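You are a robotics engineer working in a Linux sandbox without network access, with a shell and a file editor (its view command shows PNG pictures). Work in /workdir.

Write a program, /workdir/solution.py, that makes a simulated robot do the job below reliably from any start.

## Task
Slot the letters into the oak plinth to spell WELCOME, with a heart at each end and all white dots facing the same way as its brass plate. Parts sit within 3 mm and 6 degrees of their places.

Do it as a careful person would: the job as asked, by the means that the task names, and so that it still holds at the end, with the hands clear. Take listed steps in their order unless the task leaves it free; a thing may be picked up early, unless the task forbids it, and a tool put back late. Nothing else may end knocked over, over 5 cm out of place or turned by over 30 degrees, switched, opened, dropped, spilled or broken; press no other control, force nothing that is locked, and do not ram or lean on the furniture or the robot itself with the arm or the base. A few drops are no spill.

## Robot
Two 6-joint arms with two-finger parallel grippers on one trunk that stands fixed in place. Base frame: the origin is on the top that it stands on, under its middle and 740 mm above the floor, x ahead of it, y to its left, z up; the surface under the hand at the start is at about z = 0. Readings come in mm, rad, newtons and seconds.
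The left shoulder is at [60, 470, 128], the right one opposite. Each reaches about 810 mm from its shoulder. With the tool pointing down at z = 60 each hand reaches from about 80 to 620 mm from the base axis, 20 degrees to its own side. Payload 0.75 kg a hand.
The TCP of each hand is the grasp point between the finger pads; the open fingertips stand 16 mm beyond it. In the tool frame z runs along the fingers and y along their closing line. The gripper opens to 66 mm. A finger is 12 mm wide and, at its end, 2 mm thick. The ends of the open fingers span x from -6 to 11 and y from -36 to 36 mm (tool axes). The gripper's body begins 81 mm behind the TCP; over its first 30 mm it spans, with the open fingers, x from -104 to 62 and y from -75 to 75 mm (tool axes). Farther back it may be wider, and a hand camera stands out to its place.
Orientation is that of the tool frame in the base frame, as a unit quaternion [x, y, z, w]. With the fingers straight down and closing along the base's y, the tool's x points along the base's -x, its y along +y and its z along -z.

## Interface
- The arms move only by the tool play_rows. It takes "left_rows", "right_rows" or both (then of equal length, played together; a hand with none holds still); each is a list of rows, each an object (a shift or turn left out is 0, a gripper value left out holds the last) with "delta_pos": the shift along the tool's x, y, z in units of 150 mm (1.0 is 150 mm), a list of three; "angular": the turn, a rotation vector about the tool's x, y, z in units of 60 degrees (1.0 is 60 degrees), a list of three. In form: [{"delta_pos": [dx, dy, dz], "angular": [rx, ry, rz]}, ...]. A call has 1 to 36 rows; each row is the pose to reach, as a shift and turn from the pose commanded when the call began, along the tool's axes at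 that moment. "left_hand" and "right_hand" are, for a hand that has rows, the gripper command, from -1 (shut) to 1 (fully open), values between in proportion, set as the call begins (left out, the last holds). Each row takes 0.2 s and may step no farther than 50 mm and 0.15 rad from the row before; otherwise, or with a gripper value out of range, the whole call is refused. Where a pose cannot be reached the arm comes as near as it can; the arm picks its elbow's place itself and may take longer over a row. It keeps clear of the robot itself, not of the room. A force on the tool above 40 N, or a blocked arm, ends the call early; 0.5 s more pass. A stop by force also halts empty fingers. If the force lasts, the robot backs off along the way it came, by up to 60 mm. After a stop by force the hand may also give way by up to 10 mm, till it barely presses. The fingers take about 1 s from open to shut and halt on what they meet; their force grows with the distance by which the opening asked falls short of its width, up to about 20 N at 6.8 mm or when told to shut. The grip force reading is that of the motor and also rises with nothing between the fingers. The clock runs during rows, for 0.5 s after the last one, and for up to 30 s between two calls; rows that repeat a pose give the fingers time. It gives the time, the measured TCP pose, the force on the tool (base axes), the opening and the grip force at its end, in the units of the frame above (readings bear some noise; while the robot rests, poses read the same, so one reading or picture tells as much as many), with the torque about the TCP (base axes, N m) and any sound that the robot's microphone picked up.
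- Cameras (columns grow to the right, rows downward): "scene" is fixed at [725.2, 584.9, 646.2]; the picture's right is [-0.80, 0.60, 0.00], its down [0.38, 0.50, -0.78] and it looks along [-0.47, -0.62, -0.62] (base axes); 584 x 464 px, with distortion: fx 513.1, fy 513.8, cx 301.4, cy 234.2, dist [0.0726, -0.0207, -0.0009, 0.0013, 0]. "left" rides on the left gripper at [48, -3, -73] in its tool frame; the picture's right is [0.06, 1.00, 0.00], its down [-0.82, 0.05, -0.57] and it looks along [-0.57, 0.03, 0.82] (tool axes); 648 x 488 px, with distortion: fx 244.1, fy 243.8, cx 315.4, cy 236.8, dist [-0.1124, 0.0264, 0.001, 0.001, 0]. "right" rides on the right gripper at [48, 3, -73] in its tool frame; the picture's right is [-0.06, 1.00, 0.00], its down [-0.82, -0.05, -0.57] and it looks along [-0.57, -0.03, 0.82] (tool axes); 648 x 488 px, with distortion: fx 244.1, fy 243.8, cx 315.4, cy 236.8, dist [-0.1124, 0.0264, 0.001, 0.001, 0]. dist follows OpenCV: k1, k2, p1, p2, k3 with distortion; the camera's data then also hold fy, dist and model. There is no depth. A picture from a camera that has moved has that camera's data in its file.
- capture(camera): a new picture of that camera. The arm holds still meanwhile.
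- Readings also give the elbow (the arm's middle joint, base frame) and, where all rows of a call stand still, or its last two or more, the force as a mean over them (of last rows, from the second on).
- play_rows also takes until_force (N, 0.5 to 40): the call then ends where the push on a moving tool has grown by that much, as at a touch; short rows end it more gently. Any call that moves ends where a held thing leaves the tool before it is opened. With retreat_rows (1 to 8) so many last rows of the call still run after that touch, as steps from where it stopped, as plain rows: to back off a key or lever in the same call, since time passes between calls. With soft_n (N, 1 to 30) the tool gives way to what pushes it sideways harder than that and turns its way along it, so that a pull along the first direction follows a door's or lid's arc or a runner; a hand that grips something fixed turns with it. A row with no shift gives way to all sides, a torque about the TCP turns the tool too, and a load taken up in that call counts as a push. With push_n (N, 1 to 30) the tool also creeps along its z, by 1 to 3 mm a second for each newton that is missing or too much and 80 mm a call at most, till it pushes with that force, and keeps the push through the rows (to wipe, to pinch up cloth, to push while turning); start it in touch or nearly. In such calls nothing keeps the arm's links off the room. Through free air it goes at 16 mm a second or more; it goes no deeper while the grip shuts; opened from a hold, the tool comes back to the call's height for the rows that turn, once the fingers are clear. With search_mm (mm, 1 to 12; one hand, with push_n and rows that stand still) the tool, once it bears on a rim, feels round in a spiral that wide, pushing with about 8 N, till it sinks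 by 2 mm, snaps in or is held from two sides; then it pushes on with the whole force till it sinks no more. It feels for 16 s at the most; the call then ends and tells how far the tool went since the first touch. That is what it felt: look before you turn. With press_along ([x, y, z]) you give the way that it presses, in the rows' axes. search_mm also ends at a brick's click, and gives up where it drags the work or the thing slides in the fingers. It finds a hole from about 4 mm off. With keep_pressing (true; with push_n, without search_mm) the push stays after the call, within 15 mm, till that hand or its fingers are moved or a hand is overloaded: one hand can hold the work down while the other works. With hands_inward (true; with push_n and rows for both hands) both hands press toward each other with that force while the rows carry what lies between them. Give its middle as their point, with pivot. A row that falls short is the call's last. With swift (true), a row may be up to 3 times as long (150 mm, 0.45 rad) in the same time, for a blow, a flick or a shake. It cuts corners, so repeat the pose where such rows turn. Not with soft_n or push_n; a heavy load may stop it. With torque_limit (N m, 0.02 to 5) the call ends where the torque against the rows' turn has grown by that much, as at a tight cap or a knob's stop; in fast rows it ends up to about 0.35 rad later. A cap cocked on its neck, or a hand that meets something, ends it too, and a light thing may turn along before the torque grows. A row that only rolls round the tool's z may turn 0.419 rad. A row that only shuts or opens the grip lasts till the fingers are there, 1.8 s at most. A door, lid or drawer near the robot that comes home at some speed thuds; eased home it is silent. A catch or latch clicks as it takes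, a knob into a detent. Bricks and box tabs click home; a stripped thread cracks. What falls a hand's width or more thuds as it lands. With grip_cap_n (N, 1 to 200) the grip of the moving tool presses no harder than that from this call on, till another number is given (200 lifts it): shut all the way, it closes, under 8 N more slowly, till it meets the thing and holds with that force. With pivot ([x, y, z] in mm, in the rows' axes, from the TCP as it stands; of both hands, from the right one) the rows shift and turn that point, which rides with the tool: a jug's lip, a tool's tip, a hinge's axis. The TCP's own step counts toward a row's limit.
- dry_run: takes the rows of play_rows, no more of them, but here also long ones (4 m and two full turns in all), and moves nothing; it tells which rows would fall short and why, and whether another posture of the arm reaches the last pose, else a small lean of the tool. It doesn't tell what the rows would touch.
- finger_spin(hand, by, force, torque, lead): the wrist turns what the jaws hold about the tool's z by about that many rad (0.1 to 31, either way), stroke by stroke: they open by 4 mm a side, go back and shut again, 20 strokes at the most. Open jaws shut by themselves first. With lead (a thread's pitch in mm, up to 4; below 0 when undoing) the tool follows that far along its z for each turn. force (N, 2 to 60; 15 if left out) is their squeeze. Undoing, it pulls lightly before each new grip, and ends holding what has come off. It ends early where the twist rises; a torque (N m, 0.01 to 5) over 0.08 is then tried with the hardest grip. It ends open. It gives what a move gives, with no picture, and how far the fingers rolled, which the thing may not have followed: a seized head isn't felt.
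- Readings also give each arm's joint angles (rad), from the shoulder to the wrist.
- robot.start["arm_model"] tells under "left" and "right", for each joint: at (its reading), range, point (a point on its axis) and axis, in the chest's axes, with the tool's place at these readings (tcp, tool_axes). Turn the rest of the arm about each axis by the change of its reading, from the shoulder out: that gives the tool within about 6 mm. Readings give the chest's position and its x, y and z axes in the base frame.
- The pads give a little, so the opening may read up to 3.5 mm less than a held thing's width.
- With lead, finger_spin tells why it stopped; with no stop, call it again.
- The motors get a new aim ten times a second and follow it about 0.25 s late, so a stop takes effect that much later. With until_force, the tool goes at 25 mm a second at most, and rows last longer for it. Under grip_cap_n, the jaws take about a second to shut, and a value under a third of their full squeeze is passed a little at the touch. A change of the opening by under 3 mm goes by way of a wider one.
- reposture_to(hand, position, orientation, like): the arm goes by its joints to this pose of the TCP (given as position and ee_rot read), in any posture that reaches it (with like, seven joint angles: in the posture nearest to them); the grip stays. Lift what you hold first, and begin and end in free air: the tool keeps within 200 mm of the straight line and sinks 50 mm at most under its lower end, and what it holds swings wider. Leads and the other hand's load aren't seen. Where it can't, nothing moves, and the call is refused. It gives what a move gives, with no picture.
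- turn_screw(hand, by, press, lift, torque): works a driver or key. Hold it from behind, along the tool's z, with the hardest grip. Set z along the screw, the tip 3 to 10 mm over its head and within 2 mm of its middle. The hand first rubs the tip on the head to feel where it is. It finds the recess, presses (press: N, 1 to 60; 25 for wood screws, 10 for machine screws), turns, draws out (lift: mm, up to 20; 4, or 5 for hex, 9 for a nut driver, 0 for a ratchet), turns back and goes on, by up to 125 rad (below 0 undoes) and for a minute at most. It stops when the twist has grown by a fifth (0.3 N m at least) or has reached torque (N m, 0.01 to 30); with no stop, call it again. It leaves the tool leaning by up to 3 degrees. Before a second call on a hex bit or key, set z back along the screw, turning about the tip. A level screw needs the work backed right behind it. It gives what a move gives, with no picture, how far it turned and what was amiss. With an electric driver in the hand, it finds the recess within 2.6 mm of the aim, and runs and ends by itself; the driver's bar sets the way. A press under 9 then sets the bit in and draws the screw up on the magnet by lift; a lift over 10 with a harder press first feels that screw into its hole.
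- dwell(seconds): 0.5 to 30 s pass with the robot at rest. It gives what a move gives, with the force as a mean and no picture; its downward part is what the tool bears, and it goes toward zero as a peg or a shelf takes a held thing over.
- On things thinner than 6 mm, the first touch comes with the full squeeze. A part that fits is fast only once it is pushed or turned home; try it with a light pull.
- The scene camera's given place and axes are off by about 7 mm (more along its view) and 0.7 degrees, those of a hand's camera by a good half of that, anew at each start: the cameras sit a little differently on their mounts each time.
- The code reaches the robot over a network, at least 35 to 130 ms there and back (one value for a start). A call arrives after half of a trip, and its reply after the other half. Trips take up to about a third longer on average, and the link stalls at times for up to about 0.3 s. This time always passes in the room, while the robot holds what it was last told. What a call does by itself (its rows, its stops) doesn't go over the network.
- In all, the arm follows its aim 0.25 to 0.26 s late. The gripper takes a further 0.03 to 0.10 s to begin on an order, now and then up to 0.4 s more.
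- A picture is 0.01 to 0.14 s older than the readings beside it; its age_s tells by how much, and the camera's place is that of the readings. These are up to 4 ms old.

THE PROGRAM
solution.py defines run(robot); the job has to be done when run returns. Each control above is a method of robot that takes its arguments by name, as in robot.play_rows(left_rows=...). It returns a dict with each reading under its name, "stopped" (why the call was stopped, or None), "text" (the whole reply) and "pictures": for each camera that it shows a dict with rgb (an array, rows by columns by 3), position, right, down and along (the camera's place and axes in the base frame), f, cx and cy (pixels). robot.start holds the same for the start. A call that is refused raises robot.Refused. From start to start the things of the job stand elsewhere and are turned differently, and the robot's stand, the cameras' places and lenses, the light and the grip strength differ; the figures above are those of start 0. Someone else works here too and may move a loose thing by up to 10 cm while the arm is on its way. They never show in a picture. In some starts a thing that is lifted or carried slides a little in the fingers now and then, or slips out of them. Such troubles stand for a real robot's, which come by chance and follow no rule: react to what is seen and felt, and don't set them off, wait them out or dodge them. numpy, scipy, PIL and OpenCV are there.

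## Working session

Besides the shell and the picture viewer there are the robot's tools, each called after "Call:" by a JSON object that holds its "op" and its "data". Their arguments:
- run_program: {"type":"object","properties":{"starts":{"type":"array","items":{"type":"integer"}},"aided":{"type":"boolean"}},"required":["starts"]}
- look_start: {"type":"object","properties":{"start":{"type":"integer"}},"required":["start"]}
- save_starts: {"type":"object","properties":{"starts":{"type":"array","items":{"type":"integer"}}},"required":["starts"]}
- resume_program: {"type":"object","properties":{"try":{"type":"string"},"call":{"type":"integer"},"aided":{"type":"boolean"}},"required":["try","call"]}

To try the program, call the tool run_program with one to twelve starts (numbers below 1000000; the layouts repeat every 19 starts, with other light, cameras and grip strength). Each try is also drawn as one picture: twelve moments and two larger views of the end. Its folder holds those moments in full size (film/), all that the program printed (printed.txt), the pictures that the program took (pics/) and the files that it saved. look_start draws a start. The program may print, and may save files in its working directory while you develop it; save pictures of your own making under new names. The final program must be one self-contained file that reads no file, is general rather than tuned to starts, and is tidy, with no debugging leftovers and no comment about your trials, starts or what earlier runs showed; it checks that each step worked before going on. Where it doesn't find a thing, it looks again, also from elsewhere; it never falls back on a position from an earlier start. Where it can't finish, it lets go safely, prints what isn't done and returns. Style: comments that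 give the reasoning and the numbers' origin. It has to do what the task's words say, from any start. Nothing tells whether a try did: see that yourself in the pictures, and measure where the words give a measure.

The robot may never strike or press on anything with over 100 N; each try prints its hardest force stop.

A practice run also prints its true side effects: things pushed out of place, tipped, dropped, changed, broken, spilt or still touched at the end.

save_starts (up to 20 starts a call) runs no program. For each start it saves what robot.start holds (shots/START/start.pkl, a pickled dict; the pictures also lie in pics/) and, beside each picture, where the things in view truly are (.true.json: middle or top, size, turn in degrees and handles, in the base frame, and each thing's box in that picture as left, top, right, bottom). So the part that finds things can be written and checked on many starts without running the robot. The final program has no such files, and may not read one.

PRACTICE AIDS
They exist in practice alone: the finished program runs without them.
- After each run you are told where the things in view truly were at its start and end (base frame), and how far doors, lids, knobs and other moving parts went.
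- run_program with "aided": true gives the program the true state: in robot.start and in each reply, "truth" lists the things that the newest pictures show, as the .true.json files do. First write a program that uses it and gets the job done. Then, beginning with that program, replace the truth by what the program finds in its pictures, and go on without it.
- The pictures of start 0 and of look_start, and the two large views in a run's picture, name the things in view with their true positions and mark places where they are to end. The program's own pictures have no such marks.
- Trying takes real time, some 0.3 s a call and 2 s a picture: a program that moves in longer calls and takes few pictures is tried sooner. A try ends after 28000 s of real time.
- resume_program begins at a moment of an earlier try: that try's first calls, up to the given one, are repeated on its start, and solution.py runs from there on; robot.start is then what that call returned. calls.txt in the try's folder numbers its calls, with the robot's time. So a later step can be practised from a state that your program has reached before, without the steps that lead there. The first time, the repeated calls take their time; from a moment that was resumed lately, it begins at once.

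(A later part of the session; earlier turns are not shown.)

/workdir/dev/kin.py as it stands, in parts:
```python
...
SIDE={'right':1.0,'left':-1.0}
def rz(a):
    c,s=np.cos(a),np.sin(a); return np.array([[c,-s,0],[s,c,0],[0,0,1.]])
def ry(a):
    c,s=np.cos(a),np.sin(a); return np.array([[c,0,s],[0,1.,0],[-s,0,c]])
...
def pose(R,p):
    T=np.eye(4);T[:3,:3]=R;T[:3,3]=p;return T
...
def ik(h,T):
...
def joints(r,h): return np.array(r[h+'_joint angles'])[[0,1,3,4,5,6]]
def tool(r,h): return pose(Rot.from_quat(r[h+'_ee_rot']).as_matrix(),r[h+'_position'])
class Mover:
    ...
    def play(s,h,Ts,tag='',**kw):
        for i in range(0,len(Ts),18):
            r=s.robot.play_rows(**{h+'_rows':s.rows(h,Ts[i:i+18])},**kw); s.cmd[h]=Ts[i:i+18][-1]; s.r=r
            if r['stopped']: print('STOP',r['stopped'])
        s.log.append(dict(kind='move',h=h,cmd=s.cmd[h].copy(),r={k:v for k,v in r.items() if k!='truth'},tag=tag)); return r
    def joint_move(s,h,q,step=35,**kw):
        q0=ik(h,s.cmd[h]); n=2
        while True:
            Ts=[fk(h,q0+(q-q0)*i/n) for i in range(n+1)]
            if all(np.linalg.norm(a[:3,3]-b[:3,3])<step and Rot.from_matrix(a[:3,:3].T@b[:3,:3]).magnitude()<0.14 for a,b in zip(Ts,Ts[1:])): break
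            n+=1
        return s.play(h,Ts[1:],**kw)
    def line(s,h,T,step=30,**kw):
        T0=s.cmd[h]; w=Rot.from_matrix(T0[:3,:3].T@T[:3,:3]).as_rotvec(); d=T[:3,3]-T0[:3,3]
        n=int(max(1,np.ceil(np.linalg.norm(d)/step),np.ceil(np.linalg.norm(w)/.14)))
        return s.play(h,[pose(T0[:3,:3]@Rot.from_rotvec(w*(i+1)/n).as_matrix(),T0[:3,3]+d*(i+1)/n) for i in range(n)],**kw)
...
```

Call:
{"op": "run_program", "data": {"starts": [0,6,12], "aided": true}}

```text
start 0: the program ran to its end; ended at 377 s after 346 calls; force stops 0; side effects: none; picture: runs/004_start0/film.png
truly, at the start (base frame, mm): oak plinth middle [509.0, -91.0, 15.0], turned 80.0 degrees; dotted heart middle [209.0, -197.0, 31.0], turned 31.0 degrees; dotted double-you letter middle [225.0, 197.0, 40.0], turned -56.0 degrees; dotted ee letter middle [231.0, -345.0, 40.0], turned 146.0 degrees; dotted ell letter middle [306.0, 171.0, 40.0], turned -160.0 degrees; dotted cee letter middle [299.0, -166.0, 40.0], turned 160.0 degrees; dotted oh letter middle [239.0, -53.0, 40.0], turned -132.0 degrees; dotted em letter middle [516.0, -433.0, 40.0], turned 71.0 degrees; dotted ee letter middle [460.0, 292.0, 40.0], turned 36.0 degrees; dotted heart middle [264.0, 91.0, 31.0], turned -152.0 degrees; dotted tee letter middle [385.0, -215.0, 46.0], turned 90.0 degrees; letter holder middle [385.0, 135.0, 10.0], turned 90.0 degrees; letter holder middle [385.0, -295.0, 10.0], turned 90.0 degrees
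truly, at the end (base frame, mm): oak plinth middle [509.0, -91.0, 15.0], turned 80.0 degrees; dotted heart middle [209.0, -197.0, 31.0], turned 31.0 degrees; dotted double-you letter middle [225.0, 197.0, 40.0], turned -56.0 degrees; dotted ee letter middle [231.0, -345.0, 40.0], turned 146.0 degrees; dotted ell letter middle [306.0, 171.0, 40.0], turned -160.0 degrees; dotted cee letter middle [299.0, -166.0, 40.0], turned 160.0 degrees; dotted oh letter middle [239.0, -53.0, 40.0], turned -132.0 degrees; dotted em letter middle [516.0, -433.0, 40.0], turned 71.0 degrees; dotted ee letter middle [460.0, 292.0, 40.0], turned 36.0 degrees; dotted heart middle [264.0, 91.0, 31.0], turned -152.0 degrees; letter holder middle [385.0, 135.0, 10.0], turned 90.0 degrees; dotted tee letter middle [385.0, -215.0, 46.0], turned 90.0 degrees; letter holder middle [385.0, -295.0, 10.0], turned 90.0 degrees

start 6: the program ran to its end; ended at 383 s after 351 calls; force stops 0; side effects: none; picture: runs/004_start6/film.png
truly, at the start (base frame, mm): oak plinth middle [511.0, -150.0, 15.0], turned 92.0 degrees; dotted heart middle [278.0, -281.0, 31.0], turned 66.0 degrees; dotted double-you letter middle [518.0, 220.0, 40.0], turned -6.0 degrees; dotted ee letter middle [229.0, -322.0, 40.0], turned -81.0 degrees; dotted ell letter middle [151.0, 27.0, 40.0], turned -94.0 degrees; dotted cee letter middle [301.0, -202.0, 40.0], turned -142.0 degrees; dotted oh letter middle [334.0, -28.0, 40.0], turned 91.0 degrees; dotted em letter middle [234.0, -528.0, 40.0], turned -73.0 degrees; dotted ee letter middle [285.0, 243.0, 9.0], turned 58.0 degrees; dotted heart middle [265.0, -75.0, 31.0], turned 144.0 degrees; dotted tee letter middle [385.0, -265.0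, 46.0], turned 90.0 degrees; letter holder middle [385.0, 85.0, 10.0], turned 90.0 degrees; letter holder middle [385.0, -345.0, 10.0], turned 90.0 degrees
truly, at the end (base frame, mm): oak plinth middle [511.0, -150.0, 15.0], turned 92.0 degrees; dotted heart middle [278.0, -281.0, 31.0], turned 66.0 degrees; dotted double-you letter middle [518.0, 220.0, 40.0], turned -6.0 degrees; dotted ee letter middle [229.0, -322.0, 40.0], turned -81.0 degrees; dotted ell letter middle [151.0, 27.0, 40.0], turned -94.0 degrees; dotted cee letter middle [301.0, -202.0, 40.0], turned -142.0 degrees; dotted oh letter middle [334.0, -28.0, 40.0], turned 91.0 degrees; dotted em letter middle [234.0, -528.0, 40.0], turned -73.0 degrees; dotted ee letter middle [285.0, 243.0, 9.0], turned 58.0 degrees; dotted heart middle [265.0, -75.0, 31.0], turned 144.0 degrees; letter holder middle [385.0, 85.0, 10.0], turned 90.0 degrees; letter holder middle [385.0, -345.0, 10.0], turned 90.0 degrees; dotted tee letter middle [385.0, -265.0, 46.0], turned 90.0 degrees

start 12: the program ran to its end; ended at 358 s after 346 calls; force stops 0; side effects: none; picture: runs/004_start12/film.png
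truly, at the start (base frame, mm): oak plinth middle [479.0, -99.0, 15.0], turned 82.0 degrees; dotted heart middle [175.0, -201.0, 31.0], turned 115.0 degrees; dotted double-you letter middle [507.0, 238.0, 40.0], turned -123.0 degrees; dotted ee letter middle [268.0, -308.0, 40.0], turned -23.0 degrees; dotted ell letter middle [229.0, 178.0, 40.0], turned -53.0 degrees; dotted cee letter middle [261.0, -242.0, 40.0], turned -49.0 degrees; dotted oh letter middle [222.0, -72.0, 40.0], turned 168.0 degrees; dotted em letter middle [227.0, -491.0, 40.0], turned -149.0 degrees; dotted ee letter middle [377.0, 376.0, 40.0], turned 86.0 degrees; dotted heart middle [219.0, 81.0, 31.0], turned 3.0 degrees; letter holder middle [335.0, 135.0, 10.0], turned 90.0 degrees; dotted tee letter middle [335.0, -215.0, 46.0], turned 90.0 degrees; letter holder middle [335.0, -295.0, 10.0], turned 90.0 degrees
truly, at the end (base frame, mm): oak plinth middle [479.0, -99.0, 15.0], turned 82.0 degrees; dotted heart middle [175.0, -201.0, 31.0], turned 115.0 degrees; dotted double-you letter middle [507.0, 238.0, 40.0], turned -123.0 degrees; dotted ee letter middle [268.0, -308.0, 40.0], turned -23.0 degrees; dotted ell letter middle [229.0, 178.0, 40.0], turned -53.0 degrees; dotted cee letter middle [261.0, -242.0, 40.0], turned -49.0 degrees; dotted oh letter middle [222.0, -72.0, 40.0], turned 168.0 degrees; dotted em letter middle [227.0, -491.0, 40.0], turned -149.0 degrees; dotted ee letter middle [377.0, 376.0, 40.0], turned 86.0 degrees; dotted heart middle [219.0, 81.0, 31.0], turned 3.0 degrees; letter holder middle [335.0, 135.0, 10.0], turned 90.0 degrees; letter holder middle [335.0, -295.0, 10.0], turned 90.0 degrees; dotted tee letter middle [335.0, -215.0, 46.0],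 turned 90.0 degrees
```

```bash
cd /workdir; cat > dev/fric.py <<'EOF'
import sys; sys.path.insert(0,'/workdir/dev')
from kin import *
import pickle
np.set_printoptions(linewidth=200,suppress=True,precision=1)
for st in (0,6,12):
    D=pickle.load(open(f'runs/004_start{st}/log.pkl','rb'))
    for h in SIDE:
        prev=None; rows=[]
        for e in D['log']:
            if e['kind']!='move' or e['h']!=h: continue
            qc=ik(h,e['cmd']); q=ik(h,tool(e['r'],h))
            if prev is not None and not e['tag']: rows.append(np.r_[np.sign(q-prev)*(abs(q-prev)>.06),1000*(qc-q)])
            if st==0 and h=='right' and e['tag'] in('step0','step1','step2','step4'): print(e['tag'],1000*(qc-q0),1000*(q-q0),np.array(e['r'][h+'_wrist_force']))
            if not e['tag']: q0=qc
            prev=q
        rows=np.array(rows)
        print(st,h,' | '.join('%.1f±%.1f %.1f±%.1f'%(rows[rows[:,j]>0,6+j].mean(),rows[rows[:,j]>0,6+j].std(),rows[rows[:,j]<0,6+j].mean(),rows[rows[:,j]<0,6+j].std()) for j in range(6)))
EOF
python3 dev/fric.py
```

```text
step0 [ 8.  0.  0.  0. -0.  0.] [  2.6   1.  -15.6  -2.   23.1   5.2] [-2.4 -2.8 -0.2]
step0 [16.  0.  0. -0. -0.  0.] [ 13.7   2.8 -18.5  -3.5  24.5   8.2] [-2.3 -2.   0.1]
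step0 [24.  0.  0.  0. -0.  0.] [ 20.8   2.9 -18.2  -2.   23.7   6.4] [-4.  -3.  -1.1]
step0 [32.  0.  0.  0. -0.  0.] [ 28.5   5.4 -19.7  -0.9  24.3   5.5] [-4.  -3.1 -0.9]
step0 [40.  0.  0.  0. -0.  0.] [34.4  4.6 -7.1  1.7 10.6  0.8] [3.5 3.  2.4]
step0 [32.  0.  0.  0. -0.  0.] [32.2  5.8 -6.8  1.7 11.6 -1.5] [-3.8 -2.8 -2.3]
step0 [24.  0.  0.  0. -0.  0.] [ 26.9   3.3 -10.1  -2.   15.2   1.9] [-7.1 -4.5 -3.2]
step0 [16.  0.  0. -0. -0.  0.] [ 18.    4.2 -11.9  -3.6  18.7   2.2] [-6.7 -4.  -2.3]
step0 [ 8.  0.  0.  0. -0.  0.] [  7.4   6.5 -14.2  -0.3  18.7  -0.1] [2.2 1.2 1.9]
step0 [0. 0. 0. 0. 0. 0.] [  3.3   5.2 -12.2  -4.   17.6   1.6] [-3.9 -2.6 -0.4]
step0 [-8.  0. -0.  0.  0.  0.] [ -7.3   5.5 -12.    1.3  17.4  -0.9] [1.7 1.3 0.7]
step0 [-16.   0.   0.   0.  -0.   0.] [-12.5   5.6 -19.1  -2.1  22.    1.3] [-8.  -4.5 -2.6]
step0 [-24.   0.   0.   0.  -0.   0.] [-23.6   4.9 -17.6  -0.5  20.7  -0.2] [-0.7 -0.1  1.7]
step0 [-32.   0.   0.   0.  -0.   0.] [-31.9   6.2 -18.4   0.1  21.3   0.1] [-3.8 -1.  -0.1]
step0 [-40.   0.   0.   0.  -0.   0.] [-38.3   5.8 -18.5  -1.4  22.4  -1.7] [-3.9 -2.7 -1.7]
step0 [0. 0. 0. 0. 0. 0.] [ -4.    6.1 -19.9  -3.4  22.9   4.3] [-5.9 -4.2 -1.3]
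step1 [ 0.  8.  0.  0. -0.  0.] [ -3.6   7.7 -18.   -2.8  17.2   5. ] [1.7 0.6 1.9]
step1 [ 0. 16.  0.  0. -0.  0.] [ -2.7  18.6 -19.1  -1.2  20.4   2.1] [-7.  -5.1 -2.7]
step1 [ 0. 24.  0.  0. -0.  0.] [-2.1 18.9 -9.2 -1.5 12.   3.2] [-2.3 -1.4  1.1]
step1 [ 0. 32.  0.  0. -0.  0.] [-2.5 25.4 -7.1 -0.6  9.6  4.3] [-2.4 -1.1  0.7]
step1 [ 0. 40.  0.  0. -0.  0.] [-1.9 35.8 -8.6 -2.2 11.1 -0.2] [-5.5 -3.7 -0.6]
step1 [ 0. 32.  0.  0. -0.  0.] [ -2.1  37.6 -15.8  -1.6  22.7   1.6] [-7.8 -5.5 -3.2]
step1 [ 0. 24.  0.  0. -0.  0.] [ -0.5  38.1 -19.9  -3.4  23.2   5.3] [-6.8 -4.7 -2.7]
step1 [ 0. 16.  0.  0. -0.  0.] [ -0.5  37.7 -18.5  -2.6  18.3   4.5] [1.7 1.2 0. ]
step1 [ 0.  8.  0.  0. -0.  0.] [ -0.5  38.4 -18.7  -2.6  17.8   4.5] [7.8 5.4 2. ]
step1 [0. 0. 0. 0. 0. 0.] [ -0.7  37.3 -20.6  -3.   22.8   5.3] [-2.3 -1.4 -2.1]
step1 [ 0. -8.  0.  0.  0.  0.] [ -0.7  35.7 -19.4  -2.6  21.2   5.1] [ 0.6  1.4 -2.5]
step1 [  0. -16.   0.   0.  -0.   0.] [ -0.8  25.9 -20.3  -2.4  19.9   3.3] [6.7 3.7 0.6]
step1 [  0. -24.   0.   0.  -0.   0.] [ -0.7  11.9 -11.6  -2.6  14.6   4.8] [ 4.1  3.7 -0.5]
step1 [  0. -32.   0.   0.  -0.   0.] [ -0.2   3.9 -12.9  -3.4  15.4   6.5] [8.5 6.  2.7]
step1 [  0. -40.   0.   0.  -0.   0.] [ -1.3   1.9 -15.8  -1.2  20.8   5.2] [-0.2  0.2 -3.7]
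step1 [0. 0. 0. 0. 0. 0.] [ -1.5   0.7 -12.5  -0.3  15.    4. ] [-1.2 -0.9  0.1]
step2 [ 0.  0.  8. -0.  0.  0.] [ -1.5   0.7 -11.5  -0.2  14.    3.7] [0.9 0.5 2.8]
step2 [ 0.  0. 16. -0.  0.  0.] [-1.3  1.4  1.6 -0.4 12.6  3.4] [-2.  -1.6 -0.9]
step2 [ 0.  0. 24.  0.  0.  0.] [-1.3  1.1 20.5 -1.   8.   4.8] [3.4 2.3 2.4]
step2 [ 0.  0. 32. -0.  0.  0.] [-0.6  1.4 21.  -1.5 11.7  0.3] [-2.8 -1.8 -0.4]
step2 [ 0.  0. 40.  0.  0.  0.] [-1.2  2.6 27.3  1.  13.1  0.2] [2.6 1.8 1.8]
step2 [ 0.  0. 32. -0.  0.  0.] [-1.2  2.3 19.7  0.7 20.7  2.1] [-7.3 -4.9 -2.1]
step2 [ 0.  0. 24.  0.  0.  0.] [-0.6  0.8 16.2 -1.3 15.   1.3] [-6.9 -5.1 -3.1]
step2 [ 0.  0. 16. -0.  0.  0.] [-1.6  3.  11.   1.1 16.6  0.7] [-5.5 -3.7 -2.1]
step2 [ 0.  0.  8. -0.  0.  0.] [-0.6  3.9 -0.  -1.9 19.9  0.8] [-6.5 -4.2 -2.8]
step2 [0. 0. 0. 0. 0. 0.] [-1.5  2.5 -4.8 -0.  16.4  0.1] [-2.3 -2.7 -0.9]
step2 [ 0.  0. -8.  0.  0.  0.] [ -0.8   2.7 -10.1  -1.4  16.6   2.9] [-4.8 -3.2 -0.8]
step2 [  0.   0. -16.  -0.   0.   0.] [ -1.2   3.1 -23.1  -1.2  17.3   1.4] [-1.9 -0.6  0.6]
step2 [  0.   0. -24.   0.   0.   0.] [ -0.9   3.2 -27.   -1.5  12.5   1.5] [-1.9 -1.5 -0.2]
step2 [  0.   0. -32.   0.   0.   0.] [ -1.3   3.1 -41.2  -2.1  18.8   0.8] [-6.7 -5.2 -2.8]
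step2 [  0.   0. -40.  -0.   0.   0.] [ -0.1   2.2 -53.7  -4.1  19.1   2.4] [-7.9 -5.4 -3.1]
step2 [0. 0. 0. 0. 0. 0.] [ -1.    3.1 -18.7   0.5  15.4   0.7] [2.3 2.1 1.8]
step4 [0. 0. 0. 0. 8. 0.] [ -0.6   5.9 -10.2  -6.7  18.6   4.8] [2.9 1.4 0.3]
step4 [ 0.  0.  0.  0. 16.  0.] [ -0.2   7.9 -10.8  -7.3  21.4   2.6] [3.8 2.  1.5]
step4 [ 0.  0.  0.  0. 24.  0.] [-0.5  7.1 -8.6 -4.7 36.7  5.3] [-4.  -3.1 -1.7]
step4 [ 0.  0.  0.  0. 32.  0.] [ -0.3   8.2 -10.3  -1.6  44.5   0.5] [ 0.3  0.9 -0.4]
step4 [ 0.  0.  0.  0. 40.  0.] [ -0.2   8.6 -11.4  -2.8  50.9   1.6] [-3.2 -2.1 -1.6]
step4 [ 0.  0.  0.  0. 32.  0.] [ -0.7   7.3 -13.3  -2.3  52.5  -1.1] [-7.2 -3.5 -3.1]
step4 [ 0.  0.  0.  0. 24.  0.] [ -1.2   5.7 -14.6  -0.7  47.5  -0.6] [-4.6 -2.1 -1. ]
step4 [ 0.  0.  0.  0. 16.  0.] [ -1.5   9.2 -19.6  -2.3  44.1   4.7] [-2.8 -2.1 -0.9]
step4 [0. 0. 0. 0. 8. 0.] [ -0.4   8.7 -14.3  -4.2  28.6   3.3] [1.8 1.  0.9]
step4 [0. 0. 0. 0. 0. 0.] [ -0.8   9.  -14.3  -2.5  20.4   3.3] [2.2 2.9 2.1]
step4 [ 0.  0.  0.  0. -8.  0.] [ -1.2   7.1 -10.6  -2.4   8.4   2.5] [3.3 1.7 2.7]
step4 [  0.   0.   0.   0. -16.   0.] [-0.4  5.5 -7.7 -4.3  4.5  4.3] [-1.6 -1.6 -0.3]
step4 [  0.   0.   0.   0. -24.   0.] [-0.8  7.  -9.9 -2.7 -2.5  3. ] [-4.2 -2.6 -0.9]
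step4 [  0.   0.   0.   0. -32.   0.] [ -0.5   7.8 -11.2  -3.5  -8.5   4.1] [-2.  -1.6 -0.6]
step4 [  0.   0.   0.   0. -40.   0.] [ -0.4  10.3 -16.1  -4.1 -12.3   2.6] [-4.6 -2.6 -0.7]
step4 [0. 0. 0. 0. 0. 0.] [-0.1  8.7 -9.9 -0.1  4.4  2.6] [2.5 2.9 1.7]
0 right 3.7±2.0 0.2±4.9 | 5.3±3.9 -21.5±8.8 | 18.3±5.9 2.7±6.4 | 3.4±5.8 -5.7±6.0 | -9.7±3.6 -21.3±4.2 | 11.3±5.9 -3.0±5.0
0 left 4.8±3.4 -2.1±3.5 | 2.0±5.2 -25.3±5.5 | 14.8±2.9 1.0±9.5 | 4.5±2.5 -7.5±3.5 | -9.8±6.2 -18.2±5.0 | 6.7±5.5 -5.7±5.9
6 right 4.1±1.7 -0.8±2.8 | 2.9±4.6 -25.5±6.7 | 23.0±5.1 3.6±7.6 | 2.4±3.2 -7.7±4.3 | -14.2±5.0 -21.8±3.9 | 12.3±5.9 -5.1±5.5
6 left 3.9±2.7 -1.5±2.2 | 9.6±5.6 -24.6±10.0 | 15.8±3.8 -6.0±8.3 | 2.2±2.8 -6.9±5.4 | -8.1±4.5 -22.0±4.5 | 10.7±6.2 -5.8±4.3
12 right 5.7±3.2 0.1±4.2 | 2.9±11.5 -22.6±7.1 | 23.0±6.0 3.0±19.3 | 1.0±4.4 -9.2±4.7 | -13.3±8.3 -24.7±5.4 | 10.8±5.5 -0.6±6.9
12 left 4.7±3.0 -3.1±2.8 | 6.6±4.5 -24.2±7.9 | 14.7±2.8 -1.1±5.9 | 5.4±3.1 -3.5±2.9 | -6.2±4.9 -18.1±4.1 | 7.5±3.7 -6.2±4.0
```

```bash
cd /workdir; cat > solution.py <<'EOF'
import sys; sys.path.insert(0,'/workdir/dev')
from kin import *
np.set_printoptions(linewidth=200,suppress=True,precision=1)
def run(robot):
    m=Mover(robot); h='right'
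    def show(tag,r):
        qc=ik(h,m.cmd[h]); print(tag,r['clock'],np.array(r[h+'_position'])-T[:3,3],'cmd',m.cmd[h][:3,3]-T[:3,3],1000*(qc-joints(r,h)),r[h+'_wrist_force'],r[h+'_moment'])
    T=pose(rz(1.57)@ry(np.pi-0.3),[480,-120,160]); q=ik(h,T); show('go',m.joint_move(h,q))
    for k in range(4): show('dw',robot.dwell(seconds=0.5))
    show('dw',robot.dwell(seconds=3))
    for k in range(4): show('hold',m.play(h,[T]))
    for k in range(3): show('hold4',m.play(h,[T]*4))
    for ax in range(3):
        for d in (1,2,3,4,3,2,1,0):
            U=T.copy(); U[ax,3]+=2*d
            show(f'ax{ax}',m.line(h,U,step=0.7)); 
        show('dw',robot.dwell(seconds=1))
    for d in (-10,-20,-30,-40,-30,-20,-10,0):
        U=T.copy(); U[2,3]+=d
        show('z',m.line(h,U,step=2))
EOF
```

```text
(no output)
```

Call:
{"op": "run_program", "data": {"starts": [0], "aided": true}}

```text
start 0: the program ran to its end; ended at 65 s after 48 calls; force stops 0; side effects: none; picture: runs/005_start0/film.png
truly, at the start (base frame, mm): oak plinth middle [509.0, -91.0, 15.0], turned 80.0 degrees; dotted heart middle [209.0, -197.0, 31.0], turned 31.0 degrees; dotted double-you letter middle [225.0, 197.0, 40.0], turned -56.0 degrees; dotted ee letter middle [231.0, -345.0, 40.0], turned 146.0 degrees; dotted ell letter middle [306.0, 171.0, 40.0], turned -160.0 degrees; dotted cee letter middle [299.0, -166.0, 40.0], turned 160.0 degrees; dotted oh letter middle [239.0, -53.0, 40.0], turned -132.0 degrees; dotted em letter middle [516.0, -433.0, 40.0], turned 71.0 degrees; dotted ee letter middle [460.0, 292.0, 40.0], turned 36.0 degrees; dotted heart middle [264.0, 91.0, 31.0], turned -152.0 degrees; dotted tee letter middle [385.0, -215.0, 46.0], turned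 90.0 degrees; letter holder middle [385.0, 135.0, 10.0], turned 90.0 degrees; letter holder middle [385.0, -295.0, 10.0], turned 90.0 degrees
truly, at the end (base frame, mm): oak plinth middle [509.0, -91.0, 15.0], turned 80.0 degrees; dotted heart middle [209.0, -197.0, 31.0], turned 31.0 degrees; dotted double-you letter middle [225.0, 197.0, 40.0], turned -56.0 degrees; dotted ee letter middle [231.0, -345.0, 40.0], turned 146.0 degrees; dotted ell letter middle [306.0, 171.0, 40.0], turned -160.0 degrees; dotted cee letter middle [299.0, -166.0, 40.0], turned 160.0 degrees; dotted oh letter middle [239.0, -53.0, 40.0], turned -132.0 degrees; dotted em letter middle [516.0, -433.0, 40.0], turned 71.0 degrees; dotted ee letter middle [460.0, 292.0, 40.0], turned 36.0 degrees; dotted heart middle [264.0, 91.0, 31.0], turned -152.0 degrees; dotted tee letter middle [385.0, -215.0, 46.0], turned 90.0 degrees; letter holder middle [385.0, -295.0, 10.0], turned 90.0 degrees; letter holder middle [385.0, 135.0, 10.0], turned 90.0 degrees
6, -0.06, -0.02]
ax1 37.1 [-0.3  4.4 -3.5] cmd [0. 4. 0.] [ -1.7 -14.6  14.5   3.3 -16.5  -4.1] [5.1, 2.9, 1.8] [-0.09, 0.14, 0.02]
ax1 38.4 [-0.1  2.1 -5.9] cmd [0. 2. 0.] [ -1.9 -19.9  16.5   4.  -19.3  -4.1] [6.6, 4.8, 2.8] [-0.12, 0.14, 0.01]
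ax1 39.6 [-0.6  0.8 -8. ] cmd [0. 0. 0.] [ -3.1 -25.1  18.3   4.7 -20.1  -7.2] [6.4, 4.9, 1.6] [-0.12, 0.14, 0.06]
dw 41.1 [-0.5  0.5 -8. ] cmd [0. 0. 0.] [ -1.1 -25.1  17.3   4.7 -18.1  -7.2] [5.7, 4.0, 1.9] [-0.1, 0.15, 0.04]
ax2 42.3 [ 0.4  0.  -8. ] cmd [0. 0. 2.] [ -1.1 -23.   10.6   4.4 -11.6  -5.5] [2.7, 2.4, -0.5] [0.01, -0.04, -0.02]
ax2 43.6 [ 0.3 -0.3 -7.4] cmd [0. 0. 4.] [ -0.1 -22.9   3.7   4.1  -9.   -1.8] [-2.2, -1.6, -2.9] [0.09, -0.19, -0.03]
ax2 44.8 [ 0.1 -0.4 -6.1] cmd [0. 0. 6.] [ -0.1 -22.7   1.6   3.9  -5.4  -2.1] [-1.8, -1.3, -3.3] [0.08, -0.14, -0.01]
ax2 46.0 [-0.2 -0.3 -3.3] cmd [0. 0. 8.] [ -0.1 -20.4   1.5   3.7  -7.8  -0.5] [-3.2, -2.0, -3.2] [0.1, -0.17, -0.01]
ax2 47.2 [-0.1 -0.3 -2.9] cmd [0. 0. 6.] [ -0.1 -20.7  10.6   3.9 -14.4  -2.1] [0.7, 0.9, -0.2] [0.0, -0.01, 0.04]
ax2 48.4 [ 0.6 -0.1 -2.8] cmd [0. 0. 4.] [ -0.1 -20.9  17.7   4.1 -17.   -3.8] [6.3, 4.4, 2.1] [-0.09, 0.14, 0.07]
ax2 49.6 [ 0.7  0.  -2.9] cmd [0. 0. 2.] [ -0.1 -21.   22.6   4.4 -22.6  -5.5] [3.3, 2.8, 1.5] [-0.1, 0.15, 0.03]
ax2 50.8 [ 0.7  0.  -5.3] cmd [0. 0. 0.] [ -0.1 -21.1  22.3   4.7 -22.1  -7.2] [6.0, 4.0, 2.4] [-0.15, 0.15, 0.04]
dw 52.4 [ 0.3 -0.3 -6.7] cmd [0. 0. 0.] [ -0.1 -21.1  17.3   4.7 -18.1  -5.2] [4.6, 4.0, 2.2] [-0.12, 0.12, 0.04]
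z 54.0 [  0.4  -0.8 -16.5] cmd [  0.   0. -10.] [ -0.1 -20.6  17.8   6.2 -21.   -8.5] [7.0, 4.1, 1.2] [-0.13, 0.1, 0.03]
z 55.6 [  0.   -1.1 -27.1] cmd [  0.   0. -20.] [ -0.1 -18.6  12.9   5.9 -18.   -7.6] [5.7, 3.8, 1.5] [-0.16, 0.12, 0.04]
z 57.2 [ -0.6  -1.6 -36.5] cmd [  0.   0. -30.] [ -0.1 -15.4   9.8   5.8 -17.2  -6.6] [5.5, 4.1, 1.3] [-0.14, 0.11, 0.05]
z 58.9 [ -0.4  -1.2 -44.3] cmd [  0.   0. -40.] [ -0.1 -13.    7.7   6.  -15.6  -5.6] [5.1, 3.6, 2.0] [-0.12, 0.1, 0.03]
z 60.5 [ -1.5  -1.8 -40.8] cmd [  0.   0. -30.] [ -0.1 -15.4  -6.2   3.8  -5.2   0.4] [-3.3, -2.5, -2.6] [0.1, -0.14, -0.02]
z 62.1 [ -1.2  -1.2 -31.9] cmd [  0.   0. -20.] [ -0.1 -17.6  -6.1   1.9  -3.    3.4] [-3.3, -2.6, -2.2] [0.1, -0.11, -0.05]
z 63.7 [ -0.7  -0.3 -19.4] cmd [  0.   0. -10.] [ -0.1 -19.6   2.8   0.2  -8.    0.5] [-4.5, -2.1, -4.1] [0.14, -0.14, -0.03]
z 65.4 [-0.6 -0.7 -9.5] cmd [0. 0. 0.] [ -0.1 -18.1   1.3  -1.3  -9.1  -0.2] [-3.8, -2.8, -3.1] [0.14, -0.09, -0.01]
```

```bash
cd /workdir; head -32 runs/005_start0/printed.txt
```

```text
go 3.0 [-2.5 -2.7  3.3] cmd [-0. -0.  0.] [ -1.1   2.9  10.3   7.7 -27.1  -8.2] [-5.8, -4.1, -0.9] [-0.14, 0.1, 0.04]
dw 4.1 [-1.1 -1.9  3.7] cmd [-0. -0.  0.] [ -0.1   0.9  10.3   5.7 -18.1  -5.2] [-1.7, -1.2, 1.6] [-0.14, 0.11, 0.0]
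dw 5.2 [-1.  -1.9  3.5] cmd [-0. -0.  0.] [ -0.1   0.9  10.3   5.7 -18.1  -5.2] [-1.6, -1.2, 0.5] [-0.16, 0.12, 0.04]
dw 6.3 [-0.9 -1.9  3.3] cmd [-0. -0.  0.] [ -0.1   0.9  10.3   5.7 -18.1  -5.2] [-1.9, -0.3, 0.1] [-0.14, 0.09, -0.01]
dw 7.4 [-0.8 -1.9  3.2] cmd [-0. -0.  0.] [ -0.1   0.9  10.3   5.7 -18.1  -5.2] [-1.4, -1.4, 0.6] [-0.11, 0.1, 0.04]
dw 11.0 [-0.5 -1.8  2.8] cmd [-0. -0.  0.] [ -0.1  -0.1  10.3   4.7 -16.1  -5.2] [-1.7, -0.8, 0.4] [-0.11, 0.07, 0.03]
hold 11.8 [-0.4 -1.8  2.7] cmd [0. 0. 0.] [ -0.1  -0.1  10.3   4.7 -16.1  -5.2] [-1.1, -1.7, 0.5] [-0.08, 0.06, 0.03]
hold 12.6 [-0.4 -1.8  2.6] cmd [0. 0. 0.] [ -0.1  -0.1  10.3   4.7 -16.1  -5.2] [-2.1, -0.5, 0.1] [-0.12, 0.09, 0.0]
hold 13.4 [-0.3 -1.8  2.5] cmd [0. 0. 0.] [ -0.1  -0.1  10.3   4.7 -16.1  -5.2] [-0.9, -0.5, 1.4] [-0.1, 0.06, 0.0]
hold 14.2 [-0.3 -1.8  2.5] cmd [0. 0. 0.] [ -0.1  -0.1  10.3   4.7 -16.1  -5.2] [-1.3, -0.9, 0.3] [-0.12, 0.08, 0.02]
hold4 15.7 [-0.2 -1.8  2.3] cmd [0. 0. 0.] [  1.9  -0.1  10.3   4.7 -16.1  -5.2] [-2.6, -0.9, 0.0] [-0.08, 0.06, 0.03]
hold4 17.1 [ 0.  -2.1  2.3] cmd [0. 0. 0.] [  1.9  -0.1  10.3   4.7 -16.1  -5.2] [-2.1, -0.2, 0.2] [-0.09, 0.02, 0.0]
hold4 18.4 [ 0.1 -2.1  2.1] cmd [0. 0. 0.] [  1.9  -0.1  10.3   4.7 -16.1  -3.2] [-0.5, -0.5, 0.7] [-0.07, 0.05, -0.02]
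ax0 19.6 [ 0.6 -1.4  3. ] cmd [2. 0. 0.] [ -0.3   5.4   2.5   4.8 -10.4  -4.1] [-8.1, -4.4, -2.2] [0.05, -0.15, -0.07]
ax0 20.9 [ 2.8 -0.7  2.3] cmd [4. 0. 0.] [-2.5  2.   3.5  5.  -8.6 -4.9] [-7.8, -4.9, -3.3] [0.03, -0.17, -0.06]
ax0 22.1 [ 4.6 -0.7  3. ] cmd [6. 0. 0.] [-2.7  4.8  2.2  5.1 -9.7 -5.6] [-8.2, -5.9, -1.8] [0.07, -0.15, -0.06]
ax0 23.3 [ 6.2 -0.4  3. ] cmd [8. 0. 0.] [-2.9  5.6  0.7  5.3 -8.7 -6.4] [-8.2, -5.3, -2.9] [0.06, -0.19, -0.06]
ax0 24.6 [ 5.8 -0.9  1.3] cmd [6. 0. 0.] [ -0.7  -4.2  11.2   5.1 -14.7  -5.6] [3.2, 2.4, 2.0] [-0.09, 0.15, 0.03]
ax0 25.8 [ 4.8 -1.4 -1.7] cmd [4. 0. 0.] [  1.5 -12.   15.5   5.  -17.6  -4.9] [4.5, 2.8, 1.6] [-0.1, 0.13, 0.04]
ax0 27.0 [ 3.2 -1.3 -5.3] cmd [2. 0. 0.] [  1.7 -19.6  16.5   4.8 -17.4  -4.1] [6.2, 4.0, 2.9] [-0.12, 0.13, 0.03]
ax0 28.2 [ 1.3 -1.6 -9.8] cmd [0. 0. 0.] [  1.9 -27.1  15.3   4.7 -18.1  -3.2] [8.1, 4.8, 3.0] [-0.11, 0.18, 0.06]
dw 29.8 [ 1.  -1.5 -9.8] cmd [0. 0. 0.] [  1.9 -25.1  13.3   4.7 -18.1  -3.2] [6.3, 3.9, 0.9] [-0.06, 0.11, 0.01]
ax1 31.1 [  0.   -0.3 -10. ] cmd [0. 2. 0.] [  3.1 -19.9   4.5   4.  -13.3  -1.1] [1.0, 0.8, -0.4] [-0.04, 0.03, 0.05]
ax1 32.2 [-0.3  1.6 -8.1] cmd [0. 4. 0.] [  3.3 -14.6   0.5   3.3 -10.5  -0.1] [-3.5, -3.1, -2.3] [0.05, -0.04, -0.04]
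ax1 33.5 [ 0.5  3.8 -3.2] cmd [0. 6. 0.] [  2.5  -9.3   5.3   2.6 -11.6   0. ] [-5.5, -4.9, -3.3] [0.12, -0.11, -0.02]
ax1 34.7 [ 0.4  5.5 -1.3] cmd [0. 8. 0.] [  4.7  -3.9   2.    1.9 -10.6   1.1] [-5.7, -4.5, -3.8] [0.11, -0.12, -0.04]
ax1 36.0 [ 0.5  5.6 -1.2] cmd [0. 6. 0.] [  1.5  -9.3  12.3   2.6 -13.6  -3. ] [-1.0, -2.0, -0.4] [0.06, -0.06, -0.02]
ax1 37.1 [-0.3  4.4 -3.5] cmd [0. 4. 0.] [ -1.7 -14.6  14.5   3.3 -16.5  -4.1] [5.1, 2.9, 1.8] [-0.09, 0.14, 0.02]
ax1 38.4 [-0.1  2.1 -5.9] cmd [0. 2. 0.] [ -1.9 -19.9  16.5   4.  -19.3  -4.1] [6.6, 4.8, 2.8] [-0.12, 0.14, 0.01]
ax1 39.6 [-0.6  0.8 -8. ] cmd [0. 0. 0.] [ -3.1 -25.1  18.3   4.7 -20.1  -7.2] [6.4, 4.9, 1.6] [-0.12, 0.14, 0.06]
dw 41.1 [-0.5  0.5 -8. ] cmd [0. 0. 0.] [ -1.1 -25.1  17.3   4.7 -18.1  -7.2] [5.7, 4.0, 1.9] [-0.1, 0.15, 0.04]
ax2 42.3 [ 0.4  0.  -8. ] cmd [0. 0. 2.] [ -1.1 -23.   10.6   4.4 -11.6  -5.5] [2.7, 2.4, -0.5] [0.01, -0.04, -0.02]
```

```bash
cd /workdir; python3 -c "
import cv2,numpy as np
ims=[cv2.resize(cv2.imread(f'shots/{i}/pics/000_{c}.png')[:330],None,fx=.75,fy=.75,interpolation=cv2.INTER_AREA) for i in range(1,19) for c in (['left','right'][i%2],)]
ims=ims+[ims[0]*0]*2
cv2.imwrite('v/a.png',np.vstack([np.hstack(ims[i:i+4]) for i in range(0,20,4)]))
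"; python3 -c "
import pickle
for i in range(19):
    s=pickle.load(open(f'/workdir/shots/{i}/start.pkl','rb'))
    p=s['pictures']; print(i,[ (p[c]['f'],p[c]['cx'],p[c]['cy'],list(map(float,p[c]['dist'][:2]))) for c in ('left','right')])
" | head -5
```

```text
0 [(244.1, 315.4, 236.8, [-0.1124, 0.0264]), (244.1, 315.4, 236.8, [-0.1124, 0.0264])]
1 [(244.1, 315.4, 236.8, [-0.1124, 0.0264]), (244.1, 315.4, 236.8, [-0.1124, 0.0264])]
2 [(244.1, 315.4, 236.8, [-0.1124, 0.0264]), (244.1, 315.4, 236.8, [-0.1124, 0.0264])]
3 [(244.1, 315.4, 236.8, [-0.1124, 0.0264]), (244.1, 315.4, 236.8, [-0.1124, 0.0264])]
4 [(244.1, 315.4, 236.8, [-0.1124, 0.0264]), (244.1, 315.4, 236.8, [-0.1124, 0.0264])]
```

View /workdir/v/a.png

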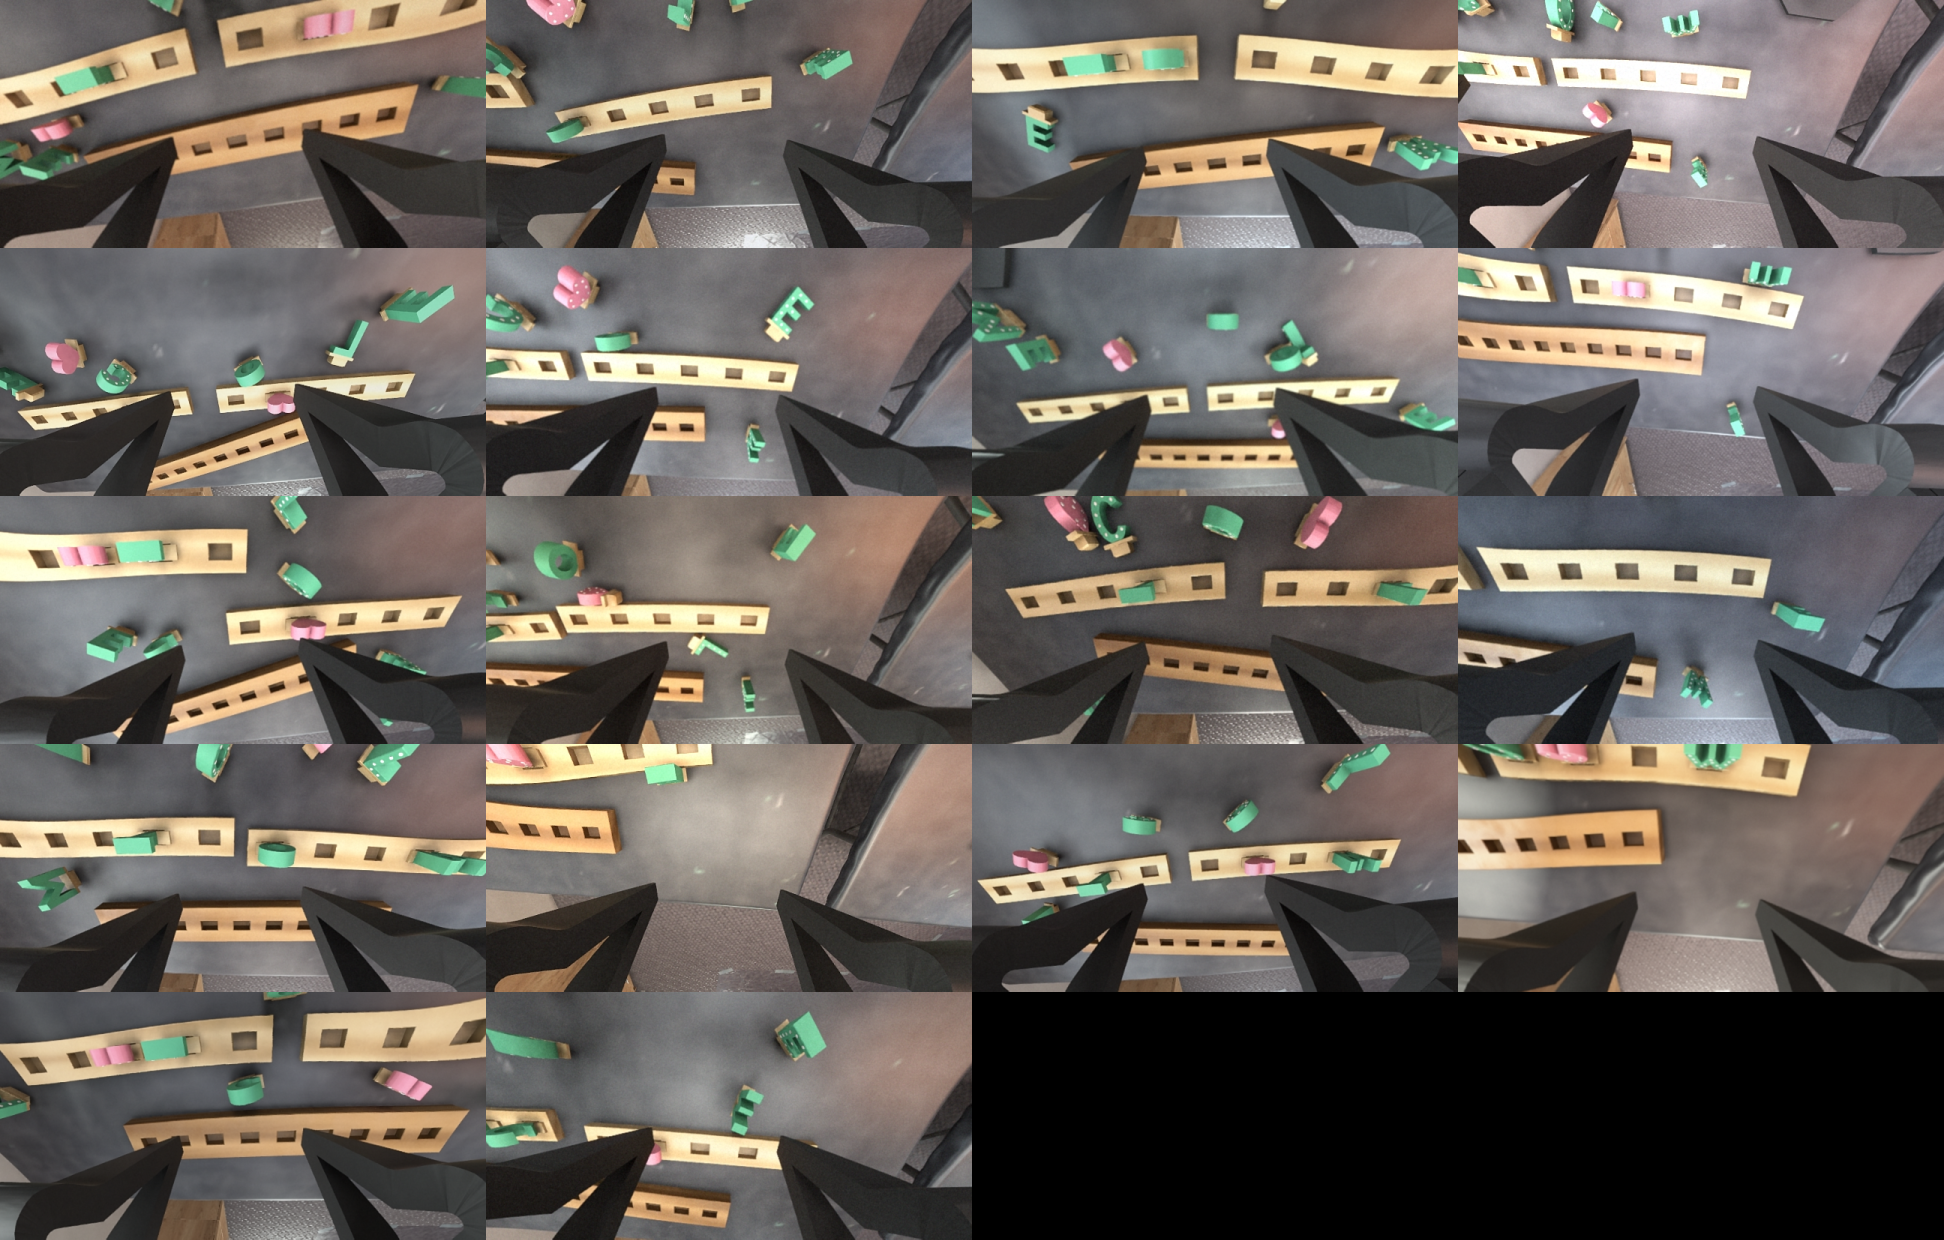

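```bash
cd /workdir; python3 -c "
import cv2,numpy as np
P='runs/003_start0/pics/'
def z(f,x,y): return cv2.resize(cv2.imread(f)[y:y+120,x:x+160],None,fx=5,fy=5,interpolation=cv2.INTER_NEAREST)
cv2.imwrite('v/a.png',np.vstack([np.hstack([z(P+'018_right.png',270,145),z(P+'011_right.png',250,170)]),np.hstack([z(P+'004_right.png',0,0),z(P+'008_right.png',10,0)])]))
"
```

```text
(no output)
```

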